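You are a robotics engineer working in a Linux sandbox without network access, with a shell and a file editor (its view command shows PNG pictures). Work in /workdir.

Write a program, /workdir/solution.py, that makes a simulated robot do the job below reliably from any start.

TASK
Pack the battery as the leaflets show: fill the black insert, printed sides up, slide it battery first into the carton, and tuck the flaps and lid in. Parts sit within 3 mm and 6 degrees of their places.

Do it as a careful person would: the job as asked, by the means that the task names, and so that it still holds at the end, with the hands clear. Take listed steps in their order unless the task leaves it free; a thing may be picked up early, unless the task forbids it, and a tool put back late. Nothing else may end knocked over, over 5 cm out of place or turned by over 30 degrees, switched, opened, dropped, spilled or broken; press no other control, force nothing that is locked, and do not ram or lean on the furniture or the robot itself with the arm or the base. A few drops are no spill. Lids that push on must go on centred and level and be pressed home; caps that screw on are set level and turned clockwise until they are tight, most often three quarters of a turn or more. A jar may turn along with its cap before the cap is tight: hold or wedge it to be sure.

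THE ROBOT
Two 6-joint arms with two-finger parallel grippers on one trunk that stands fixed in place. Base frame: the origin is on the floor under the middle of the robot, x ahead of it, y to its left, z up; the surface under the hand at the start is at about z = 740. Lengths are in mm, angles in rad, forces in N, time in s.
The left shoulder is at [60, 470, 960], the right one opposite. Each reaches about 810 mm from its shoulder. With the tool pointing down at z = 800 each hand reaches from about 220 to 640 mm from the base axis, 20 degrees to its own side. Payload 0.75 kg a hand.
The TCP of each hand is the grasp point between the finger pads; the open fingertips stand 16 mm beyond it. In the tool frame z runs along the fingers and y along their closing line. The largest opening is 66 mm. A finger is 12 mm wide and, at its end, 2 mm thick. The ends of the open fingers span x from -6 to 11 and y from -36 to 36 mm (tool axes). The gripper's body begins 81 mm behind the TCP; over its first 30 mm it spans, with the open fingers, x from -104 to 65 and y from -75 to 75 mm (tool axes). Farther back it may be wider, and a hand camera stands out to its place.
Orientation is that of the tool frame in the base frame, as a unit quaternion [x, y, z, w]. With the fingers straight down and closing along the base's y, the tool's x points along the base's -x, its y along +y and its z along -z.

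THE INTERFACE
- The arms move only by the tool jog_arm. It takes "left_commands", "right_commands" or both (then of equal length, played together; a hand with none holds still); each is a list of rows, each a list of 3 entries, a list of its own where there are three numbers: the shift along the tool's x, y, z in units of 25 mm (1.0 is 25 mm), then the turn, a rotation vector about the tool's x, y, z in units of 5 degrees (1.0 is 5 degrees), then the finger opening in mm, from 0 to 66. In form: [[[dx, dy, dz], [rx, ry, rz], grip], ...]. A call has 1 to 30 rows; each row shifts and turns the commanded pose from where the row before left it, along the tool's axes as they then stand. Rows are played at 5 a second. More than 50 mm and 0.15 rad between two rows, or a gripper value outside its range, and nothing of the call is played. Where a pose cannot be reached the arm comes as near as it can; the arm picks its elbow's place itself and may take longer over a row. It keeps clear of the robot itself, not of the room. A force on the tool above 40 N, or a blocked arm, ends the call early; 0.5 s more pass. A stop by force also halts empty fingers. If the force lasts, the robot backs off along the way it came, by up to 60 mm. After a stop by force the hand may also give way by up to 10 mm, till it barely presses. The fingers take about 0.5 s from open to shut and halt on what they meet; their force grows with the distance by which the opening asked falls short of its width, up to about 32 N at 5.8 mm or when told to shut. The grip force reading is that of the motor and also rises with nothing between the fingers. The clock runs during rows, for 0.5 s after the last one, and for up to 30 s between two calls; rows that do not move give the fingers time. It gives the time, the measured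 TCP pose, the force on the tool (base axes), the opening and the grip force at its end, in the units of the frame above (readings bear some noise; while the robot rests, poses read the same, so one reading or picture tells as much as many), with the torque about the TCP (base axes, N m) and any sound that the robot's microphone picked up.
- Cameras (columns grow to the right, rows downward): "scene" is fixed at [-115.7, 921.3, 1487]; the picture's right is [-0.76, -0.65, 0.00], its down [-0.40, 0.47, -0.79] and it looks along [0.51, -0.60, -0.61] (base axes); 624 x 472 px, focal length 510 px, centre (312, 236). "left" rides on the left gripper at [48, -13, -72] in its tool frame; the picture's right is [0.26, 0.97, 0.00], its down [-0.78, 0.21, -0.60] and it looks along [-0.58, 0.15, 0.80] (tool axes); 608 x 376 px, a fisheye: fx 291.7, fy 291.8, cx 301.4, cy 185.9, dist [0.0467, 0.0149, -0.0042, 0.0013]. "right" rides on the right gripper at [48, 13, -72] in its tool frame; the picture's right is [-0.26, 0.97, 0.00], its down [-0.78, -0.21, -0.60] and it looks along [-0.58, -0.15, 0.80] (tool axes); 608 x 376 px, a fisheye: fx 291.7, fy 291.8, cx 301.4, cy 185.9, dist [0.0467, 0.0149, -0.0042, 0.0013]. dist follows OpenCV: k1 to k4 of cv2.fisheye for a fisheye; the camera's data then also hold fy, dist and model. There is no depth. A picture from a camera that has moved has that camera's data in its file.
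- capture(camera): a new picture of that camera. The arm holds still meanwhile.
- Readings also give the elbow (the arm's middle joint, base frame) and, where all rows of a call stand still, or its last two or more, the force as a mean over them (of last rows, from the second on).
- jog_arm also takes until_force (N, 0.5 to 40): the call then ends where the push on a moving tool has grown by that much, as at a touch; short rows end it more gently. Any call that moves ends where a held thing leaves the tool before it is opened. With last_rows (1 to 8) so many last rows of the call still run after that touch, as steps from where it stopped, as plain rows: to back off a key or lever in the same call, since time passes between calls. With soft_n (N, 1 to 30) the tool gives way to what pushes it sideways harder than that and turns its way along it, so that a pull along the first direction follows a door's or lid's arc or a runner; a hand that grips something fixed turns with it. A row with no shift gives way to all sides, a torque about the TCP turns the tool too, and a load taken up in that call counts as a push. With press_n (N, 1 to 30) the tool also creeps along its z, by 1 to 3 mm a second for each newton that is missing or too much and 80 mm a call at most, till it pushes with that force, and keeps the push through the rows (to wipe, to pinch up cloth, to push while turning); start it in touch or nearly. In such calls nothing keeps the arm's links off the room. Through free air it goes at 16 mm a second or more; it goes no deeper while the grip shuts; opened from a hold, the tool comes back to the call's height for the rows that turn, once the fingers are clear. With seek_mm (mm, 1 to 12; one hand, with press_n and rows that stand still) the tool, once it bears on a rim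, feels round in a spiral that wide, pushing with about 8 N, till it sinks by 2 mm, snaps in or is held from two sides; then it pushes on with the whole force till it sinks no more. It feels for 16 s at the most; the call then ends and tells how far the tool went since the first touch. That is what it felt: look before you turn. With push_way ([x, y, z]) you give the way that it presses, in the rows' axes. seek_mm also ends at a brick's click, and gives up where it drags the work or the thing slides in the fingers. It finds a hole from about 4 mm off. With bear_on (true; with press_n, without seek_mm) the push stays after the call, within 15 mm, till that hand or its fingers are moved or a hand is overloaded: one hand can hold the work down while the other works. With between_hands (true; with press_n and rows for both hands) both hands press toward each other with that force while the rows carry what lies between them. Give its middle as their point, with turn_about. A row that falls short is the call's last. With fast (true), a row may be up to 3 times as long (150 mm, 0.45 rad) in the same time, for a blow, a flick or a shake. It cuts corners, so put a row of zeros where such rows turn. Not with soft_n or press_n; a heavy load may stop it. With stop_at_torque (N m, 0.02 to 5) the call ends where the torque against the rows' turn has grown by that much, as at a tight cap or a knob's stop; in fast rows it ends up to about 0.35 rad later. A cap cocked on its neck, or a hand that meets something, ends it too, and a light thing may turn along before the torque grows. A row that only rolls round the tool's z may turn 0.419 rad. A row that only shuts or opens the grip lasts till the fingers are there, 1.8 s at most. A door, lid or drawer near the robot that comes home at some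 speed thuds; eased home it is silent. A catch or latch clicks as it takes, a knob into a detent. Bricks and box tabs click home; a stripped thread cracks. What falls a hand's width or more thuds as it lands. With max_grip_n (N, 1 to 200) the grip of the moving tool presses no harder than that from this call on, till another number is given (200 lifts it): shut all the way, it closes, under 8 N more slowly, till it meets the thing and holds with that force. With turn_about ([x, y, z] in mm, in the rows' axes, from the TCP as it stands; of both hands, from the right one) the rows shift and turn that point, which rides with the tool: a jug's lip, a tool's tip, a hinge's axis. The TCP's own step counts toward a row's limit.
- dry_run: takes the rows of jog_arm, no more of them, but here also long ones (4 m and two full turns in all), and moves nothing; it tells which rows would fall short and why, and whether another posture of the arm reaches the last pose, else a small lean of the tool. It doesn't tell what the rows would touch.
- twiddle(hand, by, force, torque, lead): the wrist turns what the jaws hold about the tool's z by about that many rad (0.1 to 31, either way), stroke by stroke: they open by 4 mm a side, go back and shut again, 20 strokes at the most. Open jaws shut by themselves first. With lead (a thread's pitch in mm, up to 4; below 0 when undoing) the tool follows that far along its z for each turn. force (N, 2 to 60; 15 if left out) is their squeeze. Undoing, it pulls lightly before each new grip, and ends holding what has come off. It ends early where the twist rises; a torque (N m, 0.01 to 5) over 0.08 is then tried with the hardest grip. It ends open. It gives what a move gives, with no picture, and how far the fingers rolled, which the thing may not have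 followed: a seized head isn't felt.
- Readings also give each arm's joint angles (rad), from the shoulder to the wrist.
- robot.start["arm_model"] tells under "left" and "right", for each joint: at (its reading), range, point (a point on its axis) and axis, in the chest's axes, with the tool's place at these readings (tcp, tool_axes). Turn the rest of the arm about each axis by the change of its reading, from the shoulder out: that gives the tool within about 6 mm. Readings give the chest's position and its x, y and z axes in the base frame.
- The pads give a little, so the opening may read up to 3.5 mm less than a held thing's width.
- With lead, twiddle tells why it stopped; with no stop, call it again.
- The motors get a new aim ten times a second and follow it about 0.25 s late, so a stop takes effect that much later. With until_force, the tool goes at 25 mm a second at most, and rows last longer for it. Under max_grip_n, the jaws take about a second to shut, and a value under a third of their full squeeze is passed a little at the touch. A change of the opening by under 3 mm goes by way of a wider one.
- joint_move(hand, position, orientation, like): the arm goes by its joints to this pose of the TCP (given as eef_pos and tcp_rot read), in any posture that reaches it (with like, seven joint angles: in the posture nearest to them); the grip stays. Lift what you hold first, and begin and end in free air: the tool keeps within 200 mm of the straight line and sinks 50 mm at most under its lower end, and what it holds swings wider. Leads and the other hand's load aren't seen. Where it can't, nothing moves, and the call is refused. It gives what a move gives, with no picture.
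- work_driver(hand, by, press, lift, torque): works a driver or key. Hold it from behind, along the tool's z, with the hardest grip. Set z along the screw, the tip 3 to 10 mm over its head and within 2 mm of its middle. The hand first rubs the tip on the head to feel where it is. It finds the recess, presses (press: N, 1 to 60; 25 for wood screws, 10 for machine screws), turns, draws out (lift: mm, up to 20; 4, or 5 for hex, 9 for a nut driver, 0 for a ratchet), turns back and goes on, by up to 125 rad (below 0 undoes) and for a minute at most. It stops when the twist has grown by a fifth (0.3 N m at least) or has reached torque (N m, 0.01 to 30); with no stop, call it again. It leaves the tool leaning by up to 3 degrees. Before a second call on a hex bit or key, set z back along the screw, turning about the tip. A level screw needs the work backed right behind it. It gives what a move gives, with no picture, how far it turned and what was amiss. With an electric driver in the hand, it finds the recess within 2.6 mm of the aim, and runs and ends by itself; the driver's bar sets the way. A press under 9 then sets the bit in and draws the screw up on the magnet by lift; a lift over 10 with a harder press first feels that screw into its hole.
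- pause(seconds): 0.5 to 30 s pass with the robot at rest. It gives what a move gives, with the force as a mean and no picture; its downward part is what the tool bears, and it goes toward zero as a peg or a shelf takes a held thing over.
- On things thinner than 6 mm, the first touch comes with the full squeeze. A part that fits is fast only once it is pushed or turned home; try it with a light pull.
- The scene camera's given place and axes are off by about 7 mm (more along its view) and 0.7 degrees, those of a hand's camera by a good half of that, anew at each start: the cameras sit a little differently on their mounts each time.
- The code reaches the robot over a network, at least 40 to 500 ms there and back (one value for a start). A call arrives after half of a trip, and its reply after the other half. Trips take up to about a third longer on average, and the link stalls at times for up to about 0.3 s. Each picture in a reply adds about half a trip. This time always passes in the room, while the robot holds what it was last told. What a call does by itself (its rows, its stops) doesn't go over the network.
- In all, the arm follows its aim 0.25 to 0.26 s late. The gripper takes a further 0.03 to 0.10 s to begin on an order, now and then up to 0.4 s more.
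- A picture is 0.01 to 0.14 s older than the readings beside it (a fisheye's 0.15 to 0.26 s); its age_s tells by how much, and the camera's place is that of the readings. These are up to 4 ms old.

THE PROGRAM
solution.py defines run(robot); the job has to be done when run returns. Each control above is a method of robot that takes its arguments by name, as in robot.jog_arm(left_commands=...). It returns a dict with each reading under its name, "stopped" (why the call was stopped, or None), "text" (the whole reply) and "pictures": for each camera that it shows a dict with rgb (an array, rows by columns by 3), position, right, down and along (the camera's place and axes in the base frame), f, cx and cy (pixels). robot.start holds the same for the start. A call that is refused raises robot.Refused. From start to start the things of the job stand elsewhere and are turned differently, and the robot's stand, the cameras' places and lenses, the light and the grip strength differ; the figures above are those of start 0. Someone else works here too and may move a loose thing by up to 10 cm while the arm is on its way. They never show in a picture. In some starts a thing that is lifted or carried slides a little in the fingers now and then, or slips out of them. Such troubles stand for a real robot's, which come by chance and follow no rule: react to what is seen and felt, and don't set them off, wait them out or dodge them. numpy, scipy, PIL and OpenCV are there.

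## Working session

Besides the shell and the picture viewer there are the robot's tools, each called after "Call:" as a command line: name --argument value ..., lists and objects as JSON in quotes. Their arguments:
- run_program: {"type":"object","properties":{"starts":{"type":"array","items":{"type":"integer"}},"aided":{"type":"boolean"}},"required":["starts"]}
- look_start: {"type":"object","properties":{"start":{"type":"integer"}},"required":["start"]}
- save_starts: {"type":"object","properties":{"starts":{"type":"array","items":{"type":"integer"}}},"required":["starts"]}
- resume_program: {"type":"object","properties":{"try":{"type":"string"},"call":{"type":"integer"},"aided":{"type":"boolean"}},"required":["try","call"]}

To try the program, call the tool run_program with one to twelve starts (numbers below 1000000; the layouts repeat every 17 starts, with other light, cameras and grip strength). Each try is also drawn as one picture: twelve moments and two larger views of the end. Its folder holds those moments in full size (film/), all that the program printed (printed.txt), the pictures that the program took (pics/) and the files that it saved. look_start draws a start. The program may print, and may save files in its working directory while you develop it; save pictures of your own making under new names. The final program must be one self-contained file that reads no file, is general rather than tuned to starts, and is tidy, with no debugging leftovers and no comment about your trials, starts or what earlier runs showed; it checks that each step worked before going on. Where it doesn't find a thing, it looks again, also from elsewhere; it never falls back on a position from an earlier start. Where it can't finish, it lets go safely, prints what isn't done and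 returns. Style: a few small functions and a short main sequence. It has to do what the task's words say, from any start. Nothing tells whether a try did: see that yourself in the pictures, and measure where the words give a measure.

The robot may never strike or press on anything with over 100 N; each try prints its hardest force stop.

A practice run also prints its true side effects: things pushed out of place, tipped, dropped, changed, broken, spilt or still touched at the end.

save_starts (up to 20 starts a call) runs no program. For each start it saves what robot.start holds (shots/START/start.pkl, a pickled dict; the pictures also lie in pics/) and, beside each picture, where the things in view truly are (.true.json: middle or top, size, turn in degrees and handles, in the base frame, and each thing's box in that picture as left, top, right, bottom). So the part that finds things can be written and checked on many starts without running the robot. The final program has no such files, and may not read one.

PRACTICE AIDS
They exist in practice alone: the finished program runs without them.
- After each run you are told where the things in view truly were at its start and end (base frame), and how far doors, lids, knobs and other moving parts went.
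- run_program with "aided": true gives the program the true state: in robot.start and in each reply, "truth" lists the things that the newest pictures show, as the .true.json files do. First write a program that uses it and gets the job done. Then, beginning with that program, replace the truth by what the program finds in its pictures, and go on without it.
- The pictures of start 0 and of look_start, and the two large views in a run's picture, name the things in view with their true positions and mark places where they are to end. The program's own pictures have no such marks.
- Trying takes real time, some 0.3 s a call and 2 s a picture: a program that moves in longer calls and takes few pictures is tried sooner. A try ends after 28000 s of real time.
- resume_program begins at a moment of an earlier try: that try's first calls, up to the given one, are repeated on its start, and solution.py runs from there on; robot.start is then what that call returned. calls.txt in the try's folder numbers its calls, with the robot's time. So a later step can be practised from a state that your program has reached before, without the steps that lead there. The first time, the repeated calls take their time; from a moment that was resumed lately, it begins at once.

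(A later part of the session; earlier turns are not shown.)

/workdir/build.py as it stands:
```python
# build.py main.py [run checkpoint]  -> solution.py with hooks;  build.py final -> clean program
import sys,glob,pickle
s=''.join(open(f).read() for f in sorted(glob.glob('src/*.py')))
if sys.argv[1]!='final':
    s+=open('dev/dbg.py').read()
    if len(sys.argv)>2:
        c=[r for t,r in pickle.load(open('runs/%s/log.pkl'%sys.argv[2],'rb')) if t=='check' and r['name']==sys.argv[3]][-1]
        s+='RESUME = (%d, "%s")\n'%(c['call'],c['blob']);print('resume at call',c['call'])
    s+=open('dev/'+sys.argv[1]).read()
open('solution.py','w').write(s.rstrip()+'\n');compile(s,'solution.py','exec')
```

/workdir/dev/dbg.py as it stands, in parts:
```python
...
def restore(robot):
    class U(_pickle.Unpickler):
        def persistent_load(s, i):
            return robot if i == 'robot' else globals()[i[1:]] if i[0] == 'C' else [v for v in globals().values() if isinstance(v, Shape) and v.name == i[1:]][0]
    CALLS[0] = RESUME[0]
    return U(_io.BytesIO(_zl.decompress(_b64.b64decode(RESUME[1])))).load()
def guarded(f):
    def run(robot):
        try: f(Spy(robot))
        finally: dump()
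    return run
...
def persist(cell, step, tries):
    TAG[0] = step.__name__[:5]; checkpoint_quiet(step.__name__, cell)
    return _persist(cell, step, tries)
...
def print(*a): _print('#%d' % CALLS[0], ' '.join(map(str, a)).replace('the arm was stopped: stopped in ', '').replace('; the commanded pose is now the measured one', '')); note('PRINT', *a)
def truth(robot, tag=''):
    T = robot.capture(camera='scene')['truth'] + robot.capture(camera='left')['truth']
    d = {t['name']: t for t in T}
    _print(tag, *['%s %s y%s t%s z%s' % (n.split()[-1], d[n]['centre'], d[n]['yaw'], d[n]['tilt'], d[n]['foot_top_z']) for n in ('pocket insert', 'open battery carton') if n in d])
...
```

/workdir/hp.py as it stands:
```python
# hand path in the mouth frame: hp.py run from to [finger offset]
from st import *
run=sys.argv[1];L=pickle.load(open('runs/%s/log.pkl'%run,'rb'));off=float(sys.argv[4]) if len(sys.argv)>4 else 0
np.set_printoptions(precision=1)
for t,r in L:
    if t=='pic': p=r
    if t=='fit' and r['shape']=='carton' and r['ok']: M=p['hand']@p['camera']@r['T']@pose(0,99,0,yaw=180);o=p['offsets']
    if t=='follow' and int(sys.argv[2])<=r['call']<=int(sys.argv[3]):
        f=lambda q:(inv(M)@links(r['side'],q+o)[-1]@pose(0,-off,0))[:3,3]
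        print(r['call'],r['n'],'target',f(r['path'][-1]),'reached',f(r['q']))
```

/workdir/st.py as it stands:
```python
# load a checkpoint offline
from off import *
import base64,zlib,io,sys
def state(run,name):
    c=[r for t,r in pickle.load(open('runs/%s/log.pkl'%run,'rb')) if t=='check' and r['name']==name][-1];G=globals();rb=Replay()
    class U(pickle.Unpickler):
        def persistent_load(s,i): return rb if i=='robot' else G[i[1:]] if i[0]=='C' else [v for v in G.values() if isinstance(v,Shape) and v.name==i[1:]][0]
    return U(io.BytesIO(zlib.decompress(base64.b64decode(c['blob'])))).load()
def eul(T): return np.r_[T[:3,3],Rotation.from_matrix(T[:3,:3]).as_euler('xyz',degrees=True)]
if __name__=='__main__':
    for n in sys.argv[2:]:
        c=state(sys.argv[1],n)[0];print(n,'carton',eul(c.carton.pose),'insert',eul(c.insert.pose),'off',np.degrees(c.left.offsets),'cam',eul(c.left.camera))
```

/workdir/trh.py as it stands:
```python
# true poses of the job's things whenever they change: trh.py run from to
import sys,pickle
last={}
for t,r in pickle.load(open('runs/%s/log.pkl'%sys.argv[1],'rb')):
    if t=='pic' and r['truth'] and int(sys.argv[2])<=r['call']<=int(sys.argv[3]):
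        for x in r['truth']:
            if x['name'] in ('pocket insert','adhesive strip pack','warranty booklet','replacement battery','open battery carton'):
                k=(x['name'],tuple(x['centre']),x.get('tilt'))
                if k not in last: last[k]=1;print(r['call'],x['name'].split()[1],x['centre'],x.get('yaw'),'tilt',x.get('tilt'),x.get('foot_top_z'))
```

```bash
cd /workdir; cat src/g_job.py src/h_main.py; cat dev/dbg.py
```

```text
# ---------------------------------------------------------------- filling the insert

def survey(cell):
    """Find the carton, the insert, the parts rest and the parts on it."""
    cell.search(cell.carton)
    cell.search(cell.insert)
    cell.search(cell.rest, lambda place: heading(place) < 0)
    cell.parts = [Thing(shape, cell.rest.pose @ stand, seat) for shape, stand, seat in CONTENTS]
    for part in cell.parts:
        find_part(cell, part)


def find_part(cell, part):
    twins = [other for other in cell.parts if other is not part and other.shape is part.shape and not other.lost]
    view = cell.search(part, lambda place: all(norm((place - cell.place(twin))[:2, 3]) > 7 for twin in twins))
    part.seated = cell.on_insert(part.pose) and lies_in_pocket(cell, view, part)


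def lies_in_pocket(cell, view, part):
    cell.track(view, cell.insert)
    fit, twist, _ = view.align(inv(view.pose) @ cell.insert.pose @ part.seat, part.shape.on_black, IN_POCKET, 5, 36)
    return fit > .7 and (abs(twist) < SEATED).all()


def find_strays(cell):
    """Find what has fallen or been moved; a booklet that may cover a stray strip pack goes back on the rest."""
    *strips, booklet, battery = cell.parts
    if cell.insert.lost:
        cell.search(cell.insert)
        for part in cell.parts:
            if part.seated and depth(cell.carton, cell.insert.pose) < 0:
                part.pose = cell.place(part)
                part.lose()
    for part in (battery, booklet):
        if part.lost:
            find_part(cell, part)
    if booklet.seated:
        return
    if cell.on_insert(booklet.pose, 20) and not all(strip.seated for strip in strips):
        stand = cell.rest.pose @ CONTENTS[2][1]
        cell.put_down(cell.pick(booklet, GRIPS[BOOKLET], stand), stand)
    for strip in strips:
        if strip.lost:
            find_part(cell, strip)


def merit(cell, parts, thing, place):
    """How well parts could be put into their pockets, and the insert into the carton, if a thing lay at a place."""
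    was, thing.pose = thing.pose, place
    merits = [cell.choose(part, GRIPS[part.shape], cell.insert.pose @ part.seat)[0] for part in parts]
    merits.append(cell.choose(cell.insert, FULL_GRIPS, entry(cell.carton, 0), entry(cell.carton, 90))[0])
    thing.pose = was
    return np.maximum(merits, -60).sum()


def set_out_insert(cell, parts):
    """Bring the insert to where it is out of the way of these parts and their pockets are within easy reach, unless it lies well."""
    insert, parts = cell.insert, [part for part in parts if not cell.on_insert(part.pose)]
    places = [cell.rest.pose @ pose(along, -aside) for aside in (190, 150, 120) for along in range(-150, 101, 50)]
    places = [pose(*place[:2, 3], TABLE, yaw=heading(place)) for place in places if apart(Thing(INSERT, place), cell.carton, 80)
              and all(apart(Thing(INSERT, place), part, 5) for part in parts)]
    best = max(places, default=insert.home,
               key=lambda place: merit(cell, parts, insert, place) + cell.choose(insert, GRIPS[INSERT], place)[0])
    if (merit(cell, parts, insert, insert.pose) < merit(cell, parts, insert, best) - 8
            or abs(heading(insert.pose) + 90) > 30 or insert.doubt is not LEVEL):
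        arm = cell.pick(insert, GRIPS[INSERT], best)
        cell.put_down(arm, best)
        cell.sight(cell.look(arm), insert)


def drag_out(cell, part):
    """Drag a part that the fingers can't get round into its pocket, if that is near, or else to where they can."""
    def level(shift):
        return cell.clearance(apply(shift @ part.pose, grid(3, 1 / 6).reshape(-1, 3) * part.shape.size), part).min()

    seat = cell.insert.pose @ part.seat
    if norm((seat - part.pose)[:2, 3]) < 14 and norm(between(seat, part.pose)[3:]) < 30:
        shift = seat @ inv(pose(*part.pose[:3, 3], yaw=heading(part.pose)))
    else:
        shifts = [pose(far * np.cos(turn), far * np.sin(turn)) for far in (8, 16, 28) for turn in np.arange(8) * np.pi / 4]
        shift = max(shifts, key=lambda shift: merit(cell, [part], part, shift @ part.pose) + 20 * min(level(shift), 0))
    cell.rub(part, [shift], 4)
    part.pose = shift @ part.pose
    part.lose()
    raise Trouble("the %s was hemmed in" % part.shape.name)


def fill(cell, part):
    """Put a part into its pocket."""
    def over_pocket(height=0):
        return up(cell.release_pose(arm, insert.pose @ part.seat), height)

    insert = cell.insert
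    if cell.choose(part, GRIPS[part.shape], insert.pose @ part.seat)[0] == -np.inf:
        drag_out(cell, part)
    arm = cell.pick(part, GRIPS[part.shape], insert.pose @ part.seat)
    cell.travel(arm, over_pocket(25) @ pose(-18), 780)
    cell.sight(cell.check_hold(arm), insert)
    arm.move(over_pocket(8))
    cell.track(cell.check_hold(arm), insert)
    if part.shape is BATTERY:
        arm.settle(over_pocket(8))
    arm.move(over_pocket(), step=5)
    arm.settle(over_pocket())
    cell.release(arm, insert.pose @ part.seat)
    part.seated = lies_in_pocket(cell, cell.look(arm), part)
    if not part.seated:
        part.lose()
        raise Trouble("the %s does not lie in its pocket" % part.shape.name)


def rub_in(cell, strips, booklet):
    """Rub the booklet round, so that strip packs that have jumped under it slip back into their pockets."""
    for _ in range(3):
        cell.rub(booklet, [pose(7 * np.cos(turn), 7 * np.sin(turn)) for turn in np.arange(19) * np.pi / 3], 5)
    for strip in strips:
        strip.lost, strip.seated = False, True


# ---------------------------------------------------------------- loading the carton

def mouth(carton):
    """The frame of the carton's mouth: on its lower edge, with y into the carton."""
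    return carton.pose @ pose(0, 99, 0, yaw=180)


def entry(carton, deep, lift=2.6):
    """The insert's pose when its battery end is so deep in the carton."""
    return mouth(carton) @ pose(0, deep - 93.5, lift, yaw=-90)


def depth(carton, place):
    """How deep the battery end of an insert is in the carton's mouth; below zero it is outside."""
    aside, deep, height = apply(inv(mouth(carton)) @ place, [-93.5, 0, 0])
    return deep if abs(aside) < 20 and height > -6 else -99


def fingertip(x, y, z, pitch=20):
    """The pose of the shut hand, its camera toward the carton, with the leading corner of its tip at a point."""
    return pose(x, y, z, pitch=pitch, yaw=-90) @ pose(4.8)


def sight_carton(cell, hand):
    """Look at the carton's mouth from a hand pose in the mouth's frame."""
    cell.travel(cell.left, mouth(cell.carton) @ hand, 805)
    view = cell.look(cell.left)
    cell.sight(view, cell.carton, 12)
    return view


def slide_in(cell, arm, goal):
    """Slide the held insert to a depth; where it catches, draw back and try higher and lower."""
    for higher in (0, 1.5, -1.3, 2.7):
        if higher:
            arm.move(entry(cell.carton, reached - 6, 2.4 + higher) @ inv(arm.hold), step=4, free=False)
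        arm.move(entry(cell.carton, goal, 2.4 + higher) @ inv(arm.hold), step=4, free=False)
        reached = depth(cell.carton, arm.pose @ arm.hold)
        if reached > goal - 7:
            return reached
    if reached < 15:
        arm.move(entry(cell.carton, -25) @ inv(arm.hold), step=4, free=False)
    raise Trouble("the insert catches in the carton's mouth")


def bring_to_mouth(cell):
    """Carry the full insert by its middle rib and line it up before the carton; gives the arm."""
    for hand in (pose(0, 20, 100, pitch=25, yaw=-90), pose(20, 0, 50, pitch=10, yaw=-90)):
        sight_carton(cell, hand)
    arm = cell.pick(cell.insert, FULL_GRIPS, entry(cell.carton, 90))
    cell.travel(arm, entry(cell.carton, -45, 6) @ inv(arm.hold), 785)
    for goal, lift in ((-12, 4), (-3, 2.6), (-3, 2.6)):
        cell.track(cell.check_hold(arm), cell.carton)
        arm.move(entry(cell.carton, goal, lift) @ inv(arm.hold), step=4)
    arm.settle(entry(cell.carton, -3) @ inv(arm.hold), .8)
    return arm


def start_insert(cell):
    """Slide the insert so far in that it doesn't tip the carton; one that is partly in already is taken by its tail."""
    reached = depth(cell.carton, cell.insert.pose)
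    if reached > 0:
        arm, goals = cell.grasp(cell.insert, TAIL_GRIPS, entry(cell.carton, 145)), [145]
        arm.move(entry(cell.carton, reached) @ inv(arm.hold), step=3, free=False)
        cell.track(cell.check_hold(arm, False), cell.carton)
    else:
        arm, goals = bring_to_mouth(cell), [11, 45, 97]
    for goal in goals:
        reached = slide_in(cell, arm, goal)
    arm.move(arm.pose, free=False)
    cell.release(arm, entry(cell.carton, reached, 1))
    view = cell.look(arm)
    cell.track(view, cell.carton)
    cell.sight(view, cell.insert)


def load_carton(cell):
    """Put in the parts that are not yet in their pockets, and start the insert into the carton."""
    find_strays(cell)
    *strips, booklet, _ = cell.parts
    loose = [part for part in cell.parts if not part.seated]
    if loose:
        set_out_insert(cell, loose)
    if booklet.seated and strips[0].lost:
        rub_in(cell, strips, booklet)
    for part in loose:
        if not part.seated:
            fill(cell, part)
    start_insert(cell)


def push_home(cell):
    """Push the insert in with the shut fingertips. Each stroke starts low and rises, to lift the insert where it catches."""
    def pusher(y, rise=0):
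        return mouth(cell.carton) @ fingertip(0, y, np.interp(y, [-110, -50], [-1, 6]) + rise, np.interp(y, [-110, -15], [15, 35]))

    arm = cell.left
    arm.grip = 0
    cell.travel(arm, pusher(depth(cell.carton, cell.insert.pose) - 202), 810)
    for _ in range(10):
        reached = (inv(mouth(cell.carton)) @ arm.pose @ pose(-4.8))[1, 3]
        if reached > 1.5:
            return arm.move(pusher(-15, 3), pusher(-25, 35))
        arm.move(pusher(reached - 5, 4), pusher(reached - 5), pusher(min(reached + 38, 10), 4), step=6, free=False)
    raise Trouble("the insert does not go all the way in")


# ---------------------------------------------------------------- shutting the carton

def sight_mouth(cell):
    cell.left.grip = 0
    return sight_carton(cell, fingertip(0, -25, 80, 22))


def open_flaps(cell):
    """The sides whose flaps still stand out over the mat."""
    view = sight_mouth(cell)
    beside = np.array([[(side * (54 + out / 4), -out, z) for out in (8, 10, 12) for z in (9, 11, 13)] for side in (1, -1)])
    green = np.median(tones(view.colours(mouth(cell.carton), beside))[..., 1], axis=1)
    return [side for side, tone in zip((1, -1), green) if tone < .9]


def fold_flaps(cell):
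    """Sweep each side flap round into the mouth."""
    arm = cell.left
    arm.grip = 0
    for side in (1, -1):
        sight_carton(cell, fingertip(side * 72, 0, 46, 22))
        at = mouth(cell.carton)
        arm.move(at @ fingertip(side * 72, -8, 8), step=6)
        arm.move(*[at @ fingertip(side * x, y, 8) for x, y in ((58, -9), (50, -8), (44, -5), (43, 0), (43, 3))], step=5, free=False)
        arm.move(at @ fingertip(side * 36, -20, 10), at @ fingertip(side * 30, -20, 35), step=8)
    if open_flaps(cell):
        raise Trouble("a side flap still stands open")


def white_band(cell):
    """From where to where along the carton the white lid and its tongue show from above."""
    view = sight_mouth(cell)
    ys = np.arange(-24, 16, .25)
    points = np.array([[(x, y, 19) for x in range(8, 44, 3)] for y in ys])
    white = np.median(view.colours(mouth(cell.carton), points).min(2), axis=1)
    band = ys[white > .6 * white.max()]
    return band.min(), band.max()


def tuck_lid(cell):
    """Bend the tongue over with one leaning finger, then raise the lid from below and press it shut."""
    arm, finger = cell.left, pose(roll=38) @ pose(0, 29, 0)
    arm.grip = 58
    sight_carton(cell, pose(0, -40, 35) @ finger)
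    at = mouth(cell.carton)
    arm.move(at @ pose(0, -40, -8) @ finger, step=8)
    for stroke in (((-26, -7), (-25, 0), (-23, 7), (-19, 13), (-14, 15), (-11, 13), (-9, 11)),
                   ((-27, 14), (-27, -5)),
                   ((-14, -4), (-13, 1), (-11.5, 5), (-9.5, 7.5), (-7.5, 9), (-5, 10), (7, 10))):
        arm.move(*[at @ pose(0, y, z) @ finger for y, z in stroke], step=4, free=False)
    arm.move(at @ pose(0, -18, 10) @ finger, at @ pose(0, -22, 35) @ finger, step=8)
    outer, inner = white_band(cell)
    if outer < -8 or inner > 2.5:
        raise Trouble("the lid is not tucked in")
# ---------------------------------------------------------------- the job

def persist(cell, step, tries):
    """Do a step; after a trouble, let go and try again."""
    for tries_left in reversed(range(tries)):
        try:
            if cell.carton.lost:
                cell.search(cell.carton)
            return step(cell)
        except (Trouble, cell.robot.Refused) as trouble:
            cell.let_go()
            if not tries_left:
                raise Trouble("%s (%s)" % (step.__name__.replace("_", " "), trouble))
            print("Trying again:", trouble)


def run(robot):
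    cell = Cell(robot)
    try:
        for step, tries in ((survey, 2), (load_carton, 10), (push_home, 3), (fold_flaps, 4), (tuck_lid, 5)):
            persist(cell, step, tries)
        cell.travel(cell.left, pose(330, 430, 990))
        print("The battery is packed.")
    except (Trouble, robot.Refused) as trouble:
        print("Not done:", trouble)


# ================= development hooks
import pickle as _pickle, time as _time
np.set_printoptions(precision=2, suppress=True, linewidth=200)
LOG = []
def log(tag, **k): LOG.append((tag, k))
def dump(): _pickle.dump(LOG, open('log.pkl', 'wb'))
_follow = Arm.follow
def _f(self, path, *a, **k):
    q0 = self.q; trim = self.trim.copy()
    try: _follow(self, path, *a, **k)
    finally: log('follow', side=self.side, q0=q0, path=np.array(path)[-3:], n=len(path), aim=self.aim, q=self.q, trim=trim, free=(a[0] if a else k.get('free', True)), load=self.load is not None, call=CALLS[0])
Arm.follow = _f
CALLS = [0]; TRUTH = {}; LAST = {}
class Spy:
    def __init__(s, robot):
        s.r = robot; s.start = robot.start; s.Refused = robot.Refused; s.take(robot.start)
    def take(s, r):
        seen = {}
        for t in r.get('truth') or []: seen.setdefault(t['name'], []).append(t)
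        TRUTH.update(seen); LAST['r'] = r
    def __getattr__(s, name):
        def call(**k):
            CALLS[0] += 1
            r = getattr(s.r, name)(**k); s.take(r)
            if name != 'capture':
                extra = [l for l in r['text'].split('\n') if 'reach' in l or not any(l.startswith(w) for w in ('time', 'left', 'right', 'chest', 'stop'))]
                if extra or r['stopped']: note(name, (r['stopped'] or '')[:75], extra)
                log('call', name=name, call=CALLS[0], text=r['text'])
            return r
        return call
def snap(arm, tag=''):
    r = arm.robot.capture(camera=arm.side)
    log('pic', what=tag, side=arm.side, picture=r['pictures'][arm.side], q=arm.q, width=arm.width, truth=r.get('truth'), call=CALLS[0], offsets=arm.offsets)


import base64 as _b64, zlib as _zl, io as _io
RESUME = None
class _P(_pickle.Pickler):
    def persistent_id(s, o):
        if isinstance(o, Spy): return 'robot'
        if isinstance(o, Shape): return 'S' + o.name
        if o is LEVEL or o is ASTRAY: return 'CLEVEL' if o is LEVEL else 'CASTRAY'
        if isinstance(o, type) and o.__name__ in ('Cell', 'Arm', 'Thing', 'Belief', 'Job'): return 'C' + o.__name__
def checkpoint(tag, *state):
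    f = _io.BytesIO(); _P(f).dump(state); log('check', name=tag, call=CALLS[0], blob=_b64.b64encode(_zl.compress(f.getvalue())).decode()); print('checkpoint', tag, CALLS[0])
def restore(robot):
    class U(_pickle.Unpickler):
        def persistent_load(s, i):
            return robot if i == 'robot' else globals()[i[1:]] if i[0] == 'C' else [v for v in globals().values() if isinstance(v, Shape) and v.name == i[1:]][0]
    CALLS[0] = RESUME[0]
    return U(_io.BytesIO(_zl.decompress(_b64.b64decode(RESUME[1])))).load()
def guarded(f):
    def run(robot):
        try: f(Spy(robot))
        finally: dump()
    return run
_look = Cell.look
def _l(self, arm, *a, **k):
    v = _look(self, arm, *a, **k)
    log('pic', what=TAG[0], side=arm.side, picture=v.lens, q=arm.q, width=arm.width, truth=LAST['r'].get('truth'), call=CALLS[0], offsets=arm.offsets, camera=arm.camera, hand=arm.pose)
    return v
Cell.look = _l; TAG = ['']
def angles():
    T = LAST['r'].get('truth') or []
    f = lambda n: ' '.join('%.0f' % t['now'] for t in sorted([t for t in T if t['name'] == n], key=lambda t: t['pivot'][0]))
    return 'flaps %s lid %s tongue %s' % (f('dust flap'), f('carton lid'), f('tuck tongue'))

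NAMES = {'insert': 'pocket insert', 'parts rest': 'parts rest', 'strip pack': 'adhesive strip pack', 'booklet': 'warranty booklet', 'battery': 'replacement battery', 'carton': 'open battery carton'}
NOTES = []
def note(*a):
    s = ' '.join(str(v) for v in a); log('note', text=s, call=CALLS[0])
    if VERBOSE: print('#%d' % CALLS[0], s)
VERBOSE = False
def eul(T): return np.r_[T[:3, 3], Rotation.from_matrix(T[:3, :3]).as_euler('xyz', degrees=True)]
_align = View.align
def _a(self, T, edges, *a):
    r = _align(self, T, edges, *a); LAST['T'] = T @ motion(r[1])
    *_, way, shows = self.feel_edges(LAST['T'], edges, 2); LAST['fit'] = (r[1], r[0], (shows & (abs(way) < 1.3)).sum(), shows.sum()); return r
View.align = _a
_track = Cell.track
def _t(self, view, thing, *a, **k):
    ok = _track(self, view, thing, *a, **k); f = LAST['fit']
    if f[3] > 20: note('track', view.arm.side[0], thing.shape.name, ok, '%.2f %d/%d' % f[1:], f[0])
    log('fit', call=CALLS[0], shape=thing.shape.name, T=LAST['T'], ok=ok)
    return ok
Cell.track = _t
_hold = Cell.check_hold
def _h(self, arm, *a):
    try: return _hold(self, arm, *a)
    finally:
        f = LAST['fit']; log('fit', call=CALLS[0], shape=arm.load.shape.name, T=LAST['T'], ok=True)
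        note('hold', arm.load.shape.name, 'w %.1f' % arm.width, '%.2f %d/%d' % f[1:], f[0], 'hand', eul(inv(arm.hold)))
Cell.check_hold = _h
_grasp = Cell.grasp
def _gr(self, thing, *a):
    TAG[0] = thing.shape.name[:3]; arm = _grasp(self, thing, *a)
    note('GRASP', arm.side, thing.shape.name, 'level' if thing.doubt is LEVEL else 'astray', eul(thing.pose), 'grip', eul(thing.grips_tried[-1]), 'got', eul(inv(arm.hold))[:3]); return arm
Cell.grasp = _gr
_adopt = Cell.adopt
def _ad(self, view, thing, place):
    r = _adopt(self, view, thing, place)
    if thing.lost: note('ADOPT', thing.shape.name, r, eul(place), '->', eul(thing.pose), 'level' if thing.doubt is LEVEL else 'astray')
    return r
Cell.adopt = _ad
_letgo = Cell.let_go
def _lg(self):
    _letgo(self); N['trouble'] = N.get('trouble', 0) + 1; checkpoint_quiet('trouble%d' % N['trouble'], self)
Cell.let_go = _lg; N = {}
_fill = fill
def fill(cell, part): checkpoint_quiet('fill%d' % cell.parts.index(part), cell); _fill(cell, part)
_start = start_insert
def start_insert(cell): checkpoint_quiet('start_insert', cell); _start(cell)
_settle = Arm.settle
def _s(self, target, *a, **k):
    n = CALLS[0]; _settle(self, target, *a, **k); note('settle', CALLS[0] - n, (self.pose - target)[:3, 3], between(target, self.pose)[3:])
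Arm.settle = _s
_fingers = Arm.fingers
def _g(self, *a, **k):
    p = self.pose; _fingers(self, *a, **k); note('fingers', a, 'w %.1f' % self.width, (self.pose - p)[:3, 3], 'F', LAST['r'].get(self.side + '_grasp_force'))
Arm.fingers = _g
_persist = persist
def persist(cell, step, tries):
    TAG[0] = step.__name__[:5]; checkpoint_quiet(step.__name__, cell)
    return _persist(cell, step, tries)
def checkpoint_quiet(tag, *state):
    f = _io.BytesIO(); _P(f).dump(state); log('check', name=tag, call=CALLS[0], blob=_b64.b64encode(_zl.compress(f.getvalue())).decode())
_misfit = lies_in_pocket
def lies_in_pocket(cell, view, part):
    r = _misfit(cell, view, part); note('misfit', part.shape.name, r, LAST['fit'][0], '%.2f %d/%d' % LAST['fit'][1:]); log('fit', call=CALLS[0], shape=part.shape.name, T=LAST['T'], ok=r); return r
_band = white_band
def white_band(cell):
    r = _band(cell); note('band', r); return r
_slide = slide_in
def slide_in(cell, arm, depth):
    n = CALLS[0]; r = _slide(cell, arm, depth); note('slide', depth, CALLS[0] - n, eul(inv(entry(cell.carton, depth, 2.4)) @ arm.pose @ arm.hold)); return r
_print = print
def print(*a): _print('#%d' % CALLS[0], ' '.join(map(str, a)).replace('the arm was stopped: stopped in ', '').replace('; the commanded pose is now the measured one', '')); note('PRINT', *a)
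def truth(robot, tag=''):
    T = robot.capture(camera='scene')['truth'] + robot.capture(camera='left')['truth']
    d = {t['name']: t for t in T}
    _print(tag, *['%s %s y%s t%s z%s' % (n.split()[-1], d[n]['centre'], d[n]['yaw'], d[n]['tilt'], d[n]['foot_top_z']) for n in ('pocket insert', 'open battery carton') if n in d])
def contents(robot, tag=''):
    T = robot.capture(camera='scene')['truth'] + robot.capture(camera='left')['truth']
    T = list({(t['name'], tuple(t['centre'])): t for t in T if t['name'] in ('pocket insert', 'adhesive strip pack', 'warranty booklet', 'replacement battery')}.values())
    i = [t for t in T if t['name'] == 'pocket insert'][0]; P = inv(pose(*i['centre'][:2], i['centre'][2] - 7, yaw=i['yaw']))
    _print(tag, 'insert', i['centre'], i['yaw'], i['tilt'], *['| %s %s y%d t%d' % (t['name'].split()[1][:4], apply(P, t['centre']).round(), t['yaw'] - i['yaw'], t['tilt']) for t in T if t is not i])
```

Call:
resume_program --try "036_start4" --call 240 --aided true

```text
start 4: the program ran to its end; ended at 536 s after 42 calls; force stops 0; side effects: none; picture: runs/037_start4/film.png
truly, at the start (base frame, mm): pocket insert middle [242.0, 241.0, 747.0], turned -99.0 degrees; replacement battery middle [450.0, 200.0, 762.0], turned -91.0 degrees; warranty booklet middle [447.0, 10.0, 761.0], turned -91.0 degrees; adhesive strip pack middle [419.0, 101.0, 761.0], turned -91.0 degrees; adhesive strip pack middle [479.0, 100.0, 761.0], turned -91.0 degrees; open battery carton middle [320.0, 490.0, 780.0], turned 180.0 degrees; dust flap middle [376.0, 382.0, 781.0], turned to 105.0 degrees (shut 0.0, open 150.0); carton lid middle [320.0, 381.0, 769.0], turned to 100.0 degrees (shut 0.0, open 175.0); dust flap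 middle [264.0, 382.0, 781.0], turned to 105.0 degrees (shut 0.0, open 150.0); tuck tongue middle [320.0, 366.0, 768.0], turned to 80.0 degrees (shut -20.0, open 90.0); parts rest middle [449.0, 110.0, 750.0], turned -91.0 degrees; leaflet middle [675.0, 69.0, 873.0], turned -90.0 degrees; white cell nest middle [475.0, -288.0, 746.0], turned -90.0 degrees; leaflet middle [673.0, 528.0, 873.0], turned -101.0 degrees; blue cell nest middle [475.0, -373.0, 746.0], turned -90.0 degrees; slim sample battery middle [625.0, -297.0, 762.0], turned 0.0 degrees
truly, at the end (base frame, mm): pocket insert middle [321.0, 489.0, 779.0], turned -91.0 degrees; open battery carton middle [321.0, 490.0, 780.0], turned 180.0 degrees; tuck tongue middle [321.0, 367.0, 768.0], turned to 80.0 degrees (shut -20.0, open 90.0); carton lid middle [321.0, 381.0, 769.0], turned to 100.5 degrees (shut 0.0, open 175.0); dust flap middle [377.0, 383.0, 781.0], turned to 105.0 degrees (shut 0.0, open 150.0); dust flap middle [265.0, 383.0, 781.0], turned to 105.0 degrees (shut 0.0, open 150.0); parts rest middle [449.0, 110.0, 750.0], turned -91.0 degrees; yellow cell nest middle [475.0, -458.0, 746.0], turned -90.0 degrees; blue cell nest middle [475.0, -373.0, 746.0], turned -90.0 degrees; white cell nest middle [475.0, -288.0, 746.0], turned -90.0 degrees; long sample battery middle [625.0, -453.0, 762.0], turned 0.0 degrees; short sample battery middle [625.0, -375.0, 762.0], turned 0.0 degrees; leaflet middle [673.0, 528.0, 873.0], turned -101.0 degrees; cell rest middle [625.0, -375.0, 750.0], turned -90.0 degrees; slim sample battery middle [625.0, -297.0, 762.0], turned 0.0 degrees; leaflet middle [675.0, 69.0, 873.0], turned -90.0 degrees
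truly, parts that move: dust flap turns from 0 (shut) to 150 (open) degrees: 105 at the start, 105 to 105 on the way, 105 at the end; carton lid turns from 0 (shut) to 175 (open) degrees: 100 at the start, 100 to 100.5 on the way, 100.5 at the end; dust flap turns from 0 (shut) to 150 (open) degrees: 105 at the start, 105 to 105 on the way, 105 at the end; tuck tongue turns from -20 (shut) to 90 (open) degrees: 80 at the start, 80 to 80 on the way, 80 at the end; dust flap turns from 0 (shut) to 150 (open) degrees: 105 at the start, 105 to 105 on the way, 105 at the end; dust flap turns from 0 (shut) to 150 (open) degrees: 105 at the start, 105 to 105 on the way, 105 at the end; dust flap turns from 0 (shut) to 150 (open) degrees: 105 at the start, 105 to 105 on the way, 105 at the end; dust flap turns from 0 (shut) to 150 (open) degrees: 105 at the start, 105 to 105 on the way, 105 at the end
before release [-95.03   0.82   2.54   0.17  -0.13  -0.23] insert [323.0, 392.0, 782.0] y-91.0 t1 z[774.0, 789.0] carton [321.0, 490.0, 780.0] y-180.0 t0 z[770.0, 791.0]
released insert [322.0, 391.0, 779.0] y-90.0 t0 z[772.0, 785.0] carton [321.0, 490.0, 780.0] y180.0 t0 z[770.0, 790.0]
pushed insert [321.0, 489.0, 779.0] y-91.0 t0 z[772.0, 785.0] carton [321.0, 490.0, 780.0] y180.0 t0 z[770.0, 790.0]
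```

```bash
cd /workdir; ls dev; for f in dev/z1.py dev/r*.py; do echo "== $f"; cat $f; done; cat ed.py; cat notes.py; cat runs/036_start14/printed.txt; cat runs/036_start3/printed.txt
```

```text
base0.py
base1.py
dbg.py
e1.py
e2.py
e3.py
e4.py
edge0.py
kin.py
p1.py
p2.py
p3.py
x1.py
x2.py
x3.py
x4.py
x5.py
y1.py
y2.py
y3.py
y4.py
y5.py
y6.py
y7.py
z1.py
== dev/z1.py
run = guarded(run)
== dev/r*.py
def sub(p,*pairs):
    s=open(p).read()
    for a,b in zip(pairs[::2],pairs[1::2]):
        if isinstance(a,tuple):
            i=s.index(a[0]);j=s.index(a[1],i) if a[1] else len(s);s=s[:i]+b+s[j:]
        else:
            assert a in s,a
            s=s.replace(a,b)
    open(p,'w').write(s)
import sys,pickle
a,b=(int(sys.argv[2]),int(sys.argv[3])) if len(sys.argv)>3 else (0,1e9)
for t,r in pickle.load(open('runs/%s/log.pkl'%sys.argv[1],'rb')):
    if t=='note' and a<=r['call']<=b: print('#%d'%r['call'],' '.join(r['text'].split()))
#174 Trying again: row 8 (left hand): the held thing left the tool
#213 Trying again: the carton is not where it was
#223 Trying again: the carton is not where it was
#233 Trying again: the carton is not where it was
#243 Not done: fold flaps (the carton is not where it was)
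#106 Trying again: row 11 (right hand): the held thing left the tool
#134 Trying again: the strip pack is not held
#183 Trying again: row 12 (left hand): the held thing left the tool
#199 Trying again: the battery is not held
#226 Trying again: the battery is not held
#244 Trying again: the battery is not held
#262 Trying again: the battery is not held
#288 Trying again: the battery is not held
#311 Trying again: the battery is not held
#335 Not done: load carton (the battery is not held)cat: 'dev/r*.py': No such file or directory
```

```bash
cd /workdir; cat dev/p3.py; cat > dev/r1.py <<'E'
def run(robot):
    cell, = restore(robot)
    try:
        for step, tries in ((load_carton, 6), (push_home, 3)):
            persist(cell, step, tries)
    except Trouble as t: print('Not done', t)
    truth(robot, 'end')
run = guarded(run)
E
python3 build.py r1.py 036_start14 trouble1
```

```text
def run(robot):
    cell, = restore(robot)
    find_strays(cell)
    contents(robot, 'found')
    arm = cell.left; arm.grip = 0
    at = cell.insert.pose @ pose(50, 0, 10.2, yaw=90)
    cell.travel(arm, up(at, 25)); cell.sight(cell.look(arm), cell.insert)
    at = cell.insert.pose @ pose(50, 0, 10.2, yaw=90)
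    for press in (2, 4, 6):
        arm.move(up(at, -press), step=4, free=False)
        contents(robot, 'pressed %s %s' % (eul(inv(at) @ arm.pose)[:3], LAST['r'].get('left_wrist_force')))
        for k in range(2):
            arm.move(*[at @ pose(5 * np.cos(a), 5 * np.sin(a), -press) for a in np.arange(0, 9) * np.pi / 4], step=4, free=False)
            contents(robot, 'rubbed %s' % eul(inv(at) @ arm.pose)[:3])
    arm.move(up(at, 30))
    contents(robot, 'end')
run = guarded(run)
resume at call 174
```

Call:
resume_program --try "036_start14" --call 174 --aided true

```text
start 14: the program ran to its end; ended at 481 s after 30 calls; force stops 0; side effects: none; picture: runs/038_start14/film.png
truly, at the start (base frame, mm): pocket insert middle [332.0, 37.0, 747.0], turned 90.0 degrees; replacement battery middle [459.0, 208.0, 762.0], turned -88.0 degrees; warranty booklet middle [467.0, 19.0, 761.0], turned -88.0 degrees; adhesive strip pack middle [433.0, 107.0, 761.0], turned -88.0 degrees; adhesive strip pack middle [493.0, 110.0, 761.0], turned -88.0 degrees; open battery carton middle [320.0, 440.0, 780.0], turned 180.0 degrees; dust flap middle [376.0, 332.0, 781.0], turned to 105.0 degrees (shut 0.0, open 150.0); carton lid middle [320.0, 331.0, 769.0], turned to 100.0 degrees (shut 0.0, open 175.0); tuck tongue middle [320.0, 316.0, 768.0], turned to 80.0 degrees (shut -20.0, open 90.0); white cell nest middle [475.0, -338.0, 746.0], turned -90.0 degrees; parts rest middle [463.0, 118.0, 750.0], turned -88.0 degrees; leaflet middle [666.0, 482.0, 873.0], turned -97.0 degrees; blue cell nest middle [475.0, -423.0, 746.0], turned -90.0 degrees; leaflet middle [676.0, 15.0, 873.0], turned -85.0 degrees; slim sample battery middle [625.0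, -347.0, 762.0], turned 0.0 degrees; short sample battery middle [625.0, -425.0, 762.0], turned 0.0 degrees
truly, at the end (base frame, mm): pocket insert middle [318.0, 439.0, 779.0], turned -90.0 degrees; open battery carton middle [319.0, 440.0, 780.0], turned 180.0 degrees; tuck tongue middle [319.0, 316.0, 768.0], turned to 80.0 degrees (shut -20.0, open 90.0); carton lid middle [319.0, 331.0, 769.0], turned to 100.1 degrees (shut 0.0, open 175.0); dust flap middle [375.0, 332.0, 781.0], turned to 105.0 degrees (shut 0.0, open 150.0); dust flap middle [263.0, 332.0, 781.0], turned to 105.0 degrees (shut 0.0, open 150.0); parts rest middle [463.0, 118.0, 750.0], turned -88.0 degrees; blue cell nest middle [475.0, -423.0, 746.0], turned -90.0 degrees; yellow cell nest middle [475.0, -508.0, 746.0], turned -90.0 degrees; white cell nest middle [475.0, -338.0, 746.0], turned -90.0 degrees; short sample battery middle [625.0, -425.0, 762.0], turned 0.0 degrees; leaflet middle [666.0, 482.0, 873.0], turned -97.0 degrees; long sample battery middle [625.0, -503.0, 762.0], turned 0.0 degrees; slim sample battery middle [625.0, -347.0, 762.0], turned 0.0 degrees; cell rest middle [625.0, -425.0, 750.0], turned -90.0 degrees
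truly, parts that move: dust flap turns from 0 (shut) to 150 (open) degrees: 105 at the start, 105 to 105 on the way, 105 at the end; carton lid turns from 0 (shut) to 175 (open) degrees: 100 at the start, 100 to 100.1 on the way, 100.1 at the end; tuck tongue turns from -20 (shut) to 90 (open) degrees: 80 at the start, 80 to 80 on the way, 80 at the end; dust flap turns from 0 (shut) to 150 (open) degrees: 105 at the start, 105 to 105 on the way, 105 at the end; dust flap turns from 0 (shut) to 150 (open) degrees: 105 at the start, 105 to 105 on the way, 105 at the end; dust flap turns from 0 (shut) to 150 (open) degrees: 105 at the start, 105 to 105 on the way, 105 at the end; dust flap turns from 0 (shut) to 150 (open) degrees: 105 at the start, 105 to 105 on the way, 105 at the end; dust flap turns from 0 (shut) to 150 (open) degrees: 105 at the start, 105 to 105 on the way, 105 at the end
end insert [318.0, 439.0, 779.0] y-90.0 t0 z[772.0, 785.0] carton [319.0, 440.0, 780.0] y180.0 t0 z[770.0, 790.0]
```

```bash
cd /workdir; python3 notes.py 038_start14; python3 trh.py 038_start14 170 210; python3 build.py r1.py 036_start3 trouble3
```

```text
#175 track l carton True 0.80 60/67 [-0.38 4.13 0.25 -0. 0.03 0.22]
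#175 track l parts rest True 0.64 29/29 [-0.01 1.51 0.01 0. -0. -0.22]
#179 track l carton False 0.51 132/261 [ 0.06 0.6 1.29 0.06 0.22 -0.88]
#179 track l parts rest True 0.93 42/42 [-2.05 -1.69 -2.73 -0.34 0.1 -0.12]
#179 track l insert True 0.97 176/179 [ 0.15 -0.04 -0.21 -0.16 0.05 -0.02]
#179 track l insert True 0.97 176/179 [-0.01 0. 0. 0.01 -0. -0. ]
#179 ADOPT insert True [328.93 309.84 758.36 1.33 11.8 -89.99] -> [328.9 309.73 758.13 1.17 11.85 -90.01] astray
#181 track l insert True 0.92 128/135 [-0.69 1.07 0.61 -1.87 0.08 -0.15]
#183 track l insert True 0.93 128/134 [-0.44 -0.5 0.15 -1.37 0.02 -0.12]
#185 track l insert True 0.77 91/111 [ 0.45 0.79 0.25 -0.8 0.09 -0.12]
#187 settle 1 [-0.37 -0.05 0.39] [-0.09 0.11 0.1 ]
#189 fingers (8.1, 200) w 13.2 [-0.17 0.42 0.12] F 22.6
#189 GRASP left insert astray [329.26 308.95 757.68 -0.45 11.96 -90.11] grip [86.5 0. 10.03 0. 10. 90. ] got [86.48 0.28 11.48]
#191 hold insert w 13.2 0.97 67/68 [ 0.03 -0.01 -0.28 -0.07 0.14 0.52] hand [86.41 -0.5 11.96 -0.25 9.93 89.64]
#191 track l carton False 0.47 21/21 [ 0.68 -0. -0. -0. -0. -0.26]
#193 slide 145 2 [ 0.87 -0.54 -0.51 0.04 0.07 0.15]
#195 fingers (18.2,) w 18.4 [-0.59 0.85 -0.36] F 0.0
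#197 fingers (66,) w 66.1 [ 0.28 0.64 -0.05] F 0.0
#198 track l carton True 1.00 127/127 [ 0.9 -2.44 -0.12 -0.25 -0.15 0.21]
#198 track l insert True 0.94 49/51 [ 2.04 -1.9 0.01 0.02 -0. 0.05]
175 insert [320.0, 302.0, 766.0] -90.0 tilt 12 [740.0, 791.0]
175 battery [321.0, 340.0, 776.0] -90.0 tilt 12 [765.0, 787.0]
175 booklet [320.0, 253.0, 757.0] -90.0 tilt 12 [750.0, 765.0]
175 strip [303.0, 253.0, 754.0] -90.0 tilt 12 [748.0, 759.0]
175 strip [338.0, 253.0, 754.0] -90.0 tilt 12 [748.0, 759.0]
175 battery [320.0, 436.0, 795.0] 180.0 tilt 12 [765.0, 825.0]
191 insert [320.0, 301.0, 781.0] -90.0 tilt 1 [773.0, 790.0]
191 battery [320.0, 340.0, 783.0] -90.0 tilt 1 [780.0, 786.0]
191 booklet [320.0, 250.0, 784.0] -90.0 tilt 1 [781.0, 786.0]
191 strip [302.0, 250.0, 780.0] -90.0 tilt 1 [778.0, 781.0]
191 strip [337.0, 250.0, 780.0] -90.0 tilt 1 [779.0, 782.0]
191 battery [320.0, 439.0, 780.0] 180.0 tilt 0 [770.0, 790.0]
198 insert [320.0, 389.0, 779.0] -90.0 tilt 0 [772.0, 785.0]
198 battery [321.0, 428.0, 781.0] -90.0 tilt 0 [779.0, 783.0]
198 booklet [320.0, 339.0, 780.0] -90.0 tilt 0 [779.0, 782.0]
198 strip [302.0, 338.0, 777.0] -90.0 tilt 0 [776.0, 778.0]
198 strip [337.0, 338.0, 777.0] -90.0 tilt 0 [776.0, 778.0]
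198 battery [320.0, 440.0, 780.0] -180.0 tilt 0 [770.0, 790.0]
resume at call 183
```

Call:
resume_program --try "036_start3" --call 183 --aided true

```text
start 3: the program ran to its end; ended at 530 s after 103 calls; force stops 0; side effects: none; picture: runs/039_start3/film.png
truly, at the start (base frame, mm): pocket insert middle [255.0, 60.0, 747.0], turned -95.0 degrees; replacement battery middle [392.0, 47.0, 762.0], turned -79.0 degrees; warranty booklet middle [430.0, -139.0, 761.0], turned -79.0 degrees; adhesive strip pack middle [383.0, -57.0, 761.0], turned -79.0 degrees; adhesive strip pack middle [441.0, -45.0, 761.0], turned -79.0 degrees; open battery carton middle [320.0, 340.0, 780.0], turned 180.0 degrees; dust flap middle [376.0, 232.0, 781.0], turned to 105.0 degrees (shut 0.0, open 150.0); tuck tongue middle [320.0, 216.0, 768.0], turned to 80.0 degrees (shut -20.0, open 90.0); dust flap middle [264.0, 232.0, 781.0], turned to 105.0 degrees (shut 0.0, open 150.0); carton lid middle [320.0, 231.0, 769.0], turned to 100.0 degrees (shut 0.0, open 175.0); parts rest middle [410.0, -41.0, 750.0], turned -79.0 degrees; leaflet middle [672.0, -73.0, 873.0], turned -90.0 degrees; white cell nest middle [475.0, -438.0, 746.0], turned -90.0 degrees; leaflet middle [655.0, 375.0, 873.0], turned -82.0 degrees; slim sample battery middle [625.0, -447.0, 762.0], turned 0.0 degrees; blue cell nest middle [475.0, -523.0, 746.0], turned -90.0 degrees
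truly, at the end (base frame, mm): pocket insert middle [264.0, -71.0, 747.0], turned -79.0 degrees; replacement battery middle [256.0, -32.0, 749.0], turned -78.0 degrees; warranty booklet middle [275.0, -119.0, 749.0], turned -79.0 degrees; open battery carton middle [320.0, 340.0, 780.0], turned 180.0 degrees; dust flap middle [376.0, 232.0, 781.0], turned to 105.0 degrees (shut 0.0, open 150.0); carton lid middle [320.0, 231.0, 769.0], turned to 100.0 degrees (shut 0.0, open 175.0); tuck tongue middle [320.0, 216.0, 768.0], turned to 80.0 degrees (shut -20.0, open 90.0); dust flap middle [264.0, 232.0, 781.0], turned to 105.0 degrees (shut 0.0, open 150.0); white cell nest middle [475.0, -438.0, 746.0], turned -90.0 degrees; blue cell nest middle [475.0, -523.0, 746.0], turned -90.0 degrees; parts rest middle [410.0, -41.0, 750.0], turned -79.0 degrees; leaflet middle [655.0, 375.0, 873.0], turned -82.0 degrees; yellow cell nest middle [475.0, -608.0, 746.0], turned -90.0 degrees; slim sample battery middle [625.0, -447.0, 762.0], turned 0.0 degrees; short sample battery middle [625.0, -525.0, 762.0], turned 0.0 degrees; cell rest middle [625.0, -525.0, 750.0], turned -90.0 degrees
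truly, parts that move: dust flap turns from 0 (shut) to 150 (open) degrees: 105 at the start, 105 to 105 on the way, 105 at the end; tuck tongue turns from -20 (shut) to 90 (open) degrees: 80 at the start, 80 to 80 on the way, 80 at the end; dust flap turns from 0 (shut) to 150 (open) degrees: 105 at the start, 105 to 105 on the way, 105 at the end; carton lid turns from 0 (shut) to 175 (open) degrees: 100 at the start, 100 to 100 on the way, 100 at the end; dust flap turns from 0 (shut) to 150 (open) degrees: 105 at the start, 105 to 105 on the way, 105 at the end
#249 Trying again: a place is out of the arm's reach
#256 Trying again: a place is out of the arm's reach
#263 Trying again: a place is out of the arm's reach
#270 Trying again: a place is out of the arm's reach
#277 Trying again: a place is out of the arm's reach
#284 Not done load carton (a place is out of the arm's reach)
end insert [264.0, -71.0, 747.0] y-79.0 t0 z[740.0, 754.0] carton [320.0, 340.0, 780.0] y180.0 t0 z[770.0, 790.0]
```

```bash
cd /workdir; python3 notes.py 039_start3 183 257; python3 hp.py 039_start3 240 250; cat t29.py
```

```text
#184 track l insert True 0.84 221/244 [-0.49 0.94 -0.79 0.12 0.18 0.18]
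#184 track l parts rest True 0.88 90/99 [-0.04 0.2 0.71 0.15 -0.01 -0.42]
#184 track l battery True 0.91 184/191 [ 0.37 0.83 0.32 0. -0.01 -0.2 ]
#184 track l battery True 0.93 185/191 [-0.07 -0.11 0.31 0. -0.01 0.03]
#184 ADOPT battery True [340.28 41.35 747.37 -1.57 0.65 -77.04] -> [341.22 41.18 745.28 0. -0. -77.23] level
#188 track r insert True 0.90 183/194 [-0.57 -0.54 -1.05 0.02 -0.14 0.57]
#190 track r insert True 0.94 153/164 [ 0.1 0.55 1.05 0.15 -0.09 0.09]
#194 settle 3 [-0.3 -0.31 -0.61] [ 0.09 -0.14 -0.03]
#196 fingers (10.600000000000001, 200) w 15.5 [0.06 0.11 0.49] F 32.7
#196 GRASP right insert level [281.59 -14.35 739.03 -0.05 -0.15 -77.94] grip [ 12.3 0. 9.7 0. 0. -90. ] got [12.3 0.84 11.12]
#198 hold insert w 15.5 0.94 101/104 [ 0. 0.33 0.75 -0.55 -0.19 0.08] hand [ 12.33 0.39 10.33 -0.19 0.66 -90.01]
#201 hold insert w 15.5 0.98 91/104 [-0.2 -0.03 -0.07 -0.06 -0.05 0.2 ] hand [ 12.54 0.36 10.39 -0.23 0.72 -90.22]
#203 fingers (20.5,) w 20.8 [-0.55 0.28 -0.01] F 0.0
#205 fingers (66,) w 65.7 [0.68 0.62 0.03] F 0.1
#206 track r insert True 1.00 163/166 [ 0.31 1.37 -0.9 -0.13 -0.16 -0.19]
#210 track r battery True 0.77 160/208 [-1.37 0.47 2.91 0.21 0.21 -0.26]
#212 track r battery True 0.76 140/186 [0.33 1.03 0.74 0.03 0.04 0.18]
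#216 settle 3 [ 0.54 0.19 -0.09] [ 0.02 0.16 -0.19]
#218 fingers (31, 15) w 36.1 [-1.17 0.33 0.53] F 12.3
#218 GRASP right battery level [341.48 41.37 745.38 0. -0.01 -77.21] grip [20. 0. 1.14 0. 20. 0. ] got [18.67 -0.01 1.98]
#220 hold battery w 36.1 0.83 67/81 [-0.52 -0.69 -0.17 -0.79 0.54 1.38] hand [19.18 0.19 2.34 1.12 19.67 -1. ]
#222 hold battery w 36.1 0.84 66/81 [-0.01 -0. -0.23 -0.11 -0.37 0.25] hand [19.2 0.1 2.45 1.23 20.04 -1.21]
#222 track r insert True 0.98 143/145 [ 1.17 -1.25 -1.92 -0.17 -0.25 0.11]
#224 hold battery w 36.1 0.84 67/81 [-0. 0.02 -0.02 0.01 -0.12 0.06] hand [19.21 0.06 2.42 1.21 20.16 -1.27]
#224 track r insert True 1.00 128/130 [ 1.09 0.39 0.04 -0.08 -0.01 -0.27]
#229 settle 5 [-1.1 -0.6 -0.72] [-0.14 -0.49 0.77]
#236 settle 6 [ 0.09 -0.06 0.26] [-0.01 -0.13 0.78]
#237 fingers (41.1,) w 41.2 [ 0.41 -0.54 -0.22] F 0.0
#239 fingers (66,) w 66.0 [ 0.35 -0.4 -0.17] F 0.1
#240 track r insert True 0.89 210/228 [-1.11 -0.41 -0.09 0.07 0.02 0.16]
#240 misfit battery True [ 0.37 0.06 0. -0.92 -0.93 0.61] 0.85 82/95
#244 track l carton True 0.96 171/175 [ 0.26 0.44 0.17 0.04 0.07 -0.17]
#246 track l carton True 0.94 144/148 [-0.42 0.14 -0.46 -0.08 0.05 -0. ]
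#249 fingers (66,) w 66.0 [0. 0. 0.] F 0.0
#249 PRINT Trying again: a place is out of the arm's reach
#251 track l carton True 0.97 175/178 [ 0.83 -0.58 0. 0.02 0.01 -0.01]
#253 track l carton True 0.94 145/149 [-0.18 -0.24 0.33 0.02 0.07 0.02]
#256 fingers (66,) w 66.0 [ 0.23 -0.18 1.25] F 0.1
#256 PRINT Trying again: a place is out of the arm's reach
# plans for all layouts
from t8 import *
for n,(i,r,k) in LAY.items():
    c=Cell(Replay());t0=time.time()
    c.insert.pose=pose(*i[:2],740,yaw=i[2]);c.rest.pose=pose(*r[:2],740,yaw=r[2]);c.carton.pose=pose(*k,770.5,yaw=180)
    c.parts=[Thing(s,c.rest.pose@st,seat) for s,st,seat in CONTENTS]
    for t in (c.insert,c.rest,c.carton,*c.parts): c.belief.forget(t,LEVEL)
    out=[]
    def pick(th,ways,goal):
        o=c.choose(th,ways,goal);out.append(desc(o)+' z%.1f o%d'%(o[2].hand[2,3],o[2].opening));arm=o[1];arm.load=th;arm.width=o[2].width-.5;arm.hold=inv(o[2].hand)
        out[-1]+=' r%.1f'%(c.release_pose(arm,goal)@arm.hold-goal)[2,3];arm.load=None;return arm
    c.pick=pick;c.put_down=lambda a,p:setattr(c.insert,'pose',p);c.sight=lambda *a:0;c.look=lambda a:0
    set_out_insert(c,c.parts);t1=time.time()-t0
    if not out: out.append('-')
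    for p in c.parts: pick(p,GRIPS[p.shape],c.insert.pose@p.seat);p.seated=True
    pick(c.insert,FULL_GRIPS,entry(c.carton,87))
    print(n,'%.0fs'%t1,' | '.join(out),'%.2f'%c.left.slack(mouth(c.carton)@fingertip(0,-125,6,15)))Traceback (most recent call last):
  File "/workdir/hp.py", line 10, in <module>
    print(r['call'],r['n'],'target',f(r['path'][-1]),'reached',f(r['q']))
                                    ~^^^^^^^^^^^^^^^
  File "/workdir/hp.py", line 9, in <lambda>
    f=lambda q:(inv(M)@links(r['side'],q+o)[-1]@pose(0,-off,0))[:3,3]
                    ^
NameError: name 'M' is not defined
```

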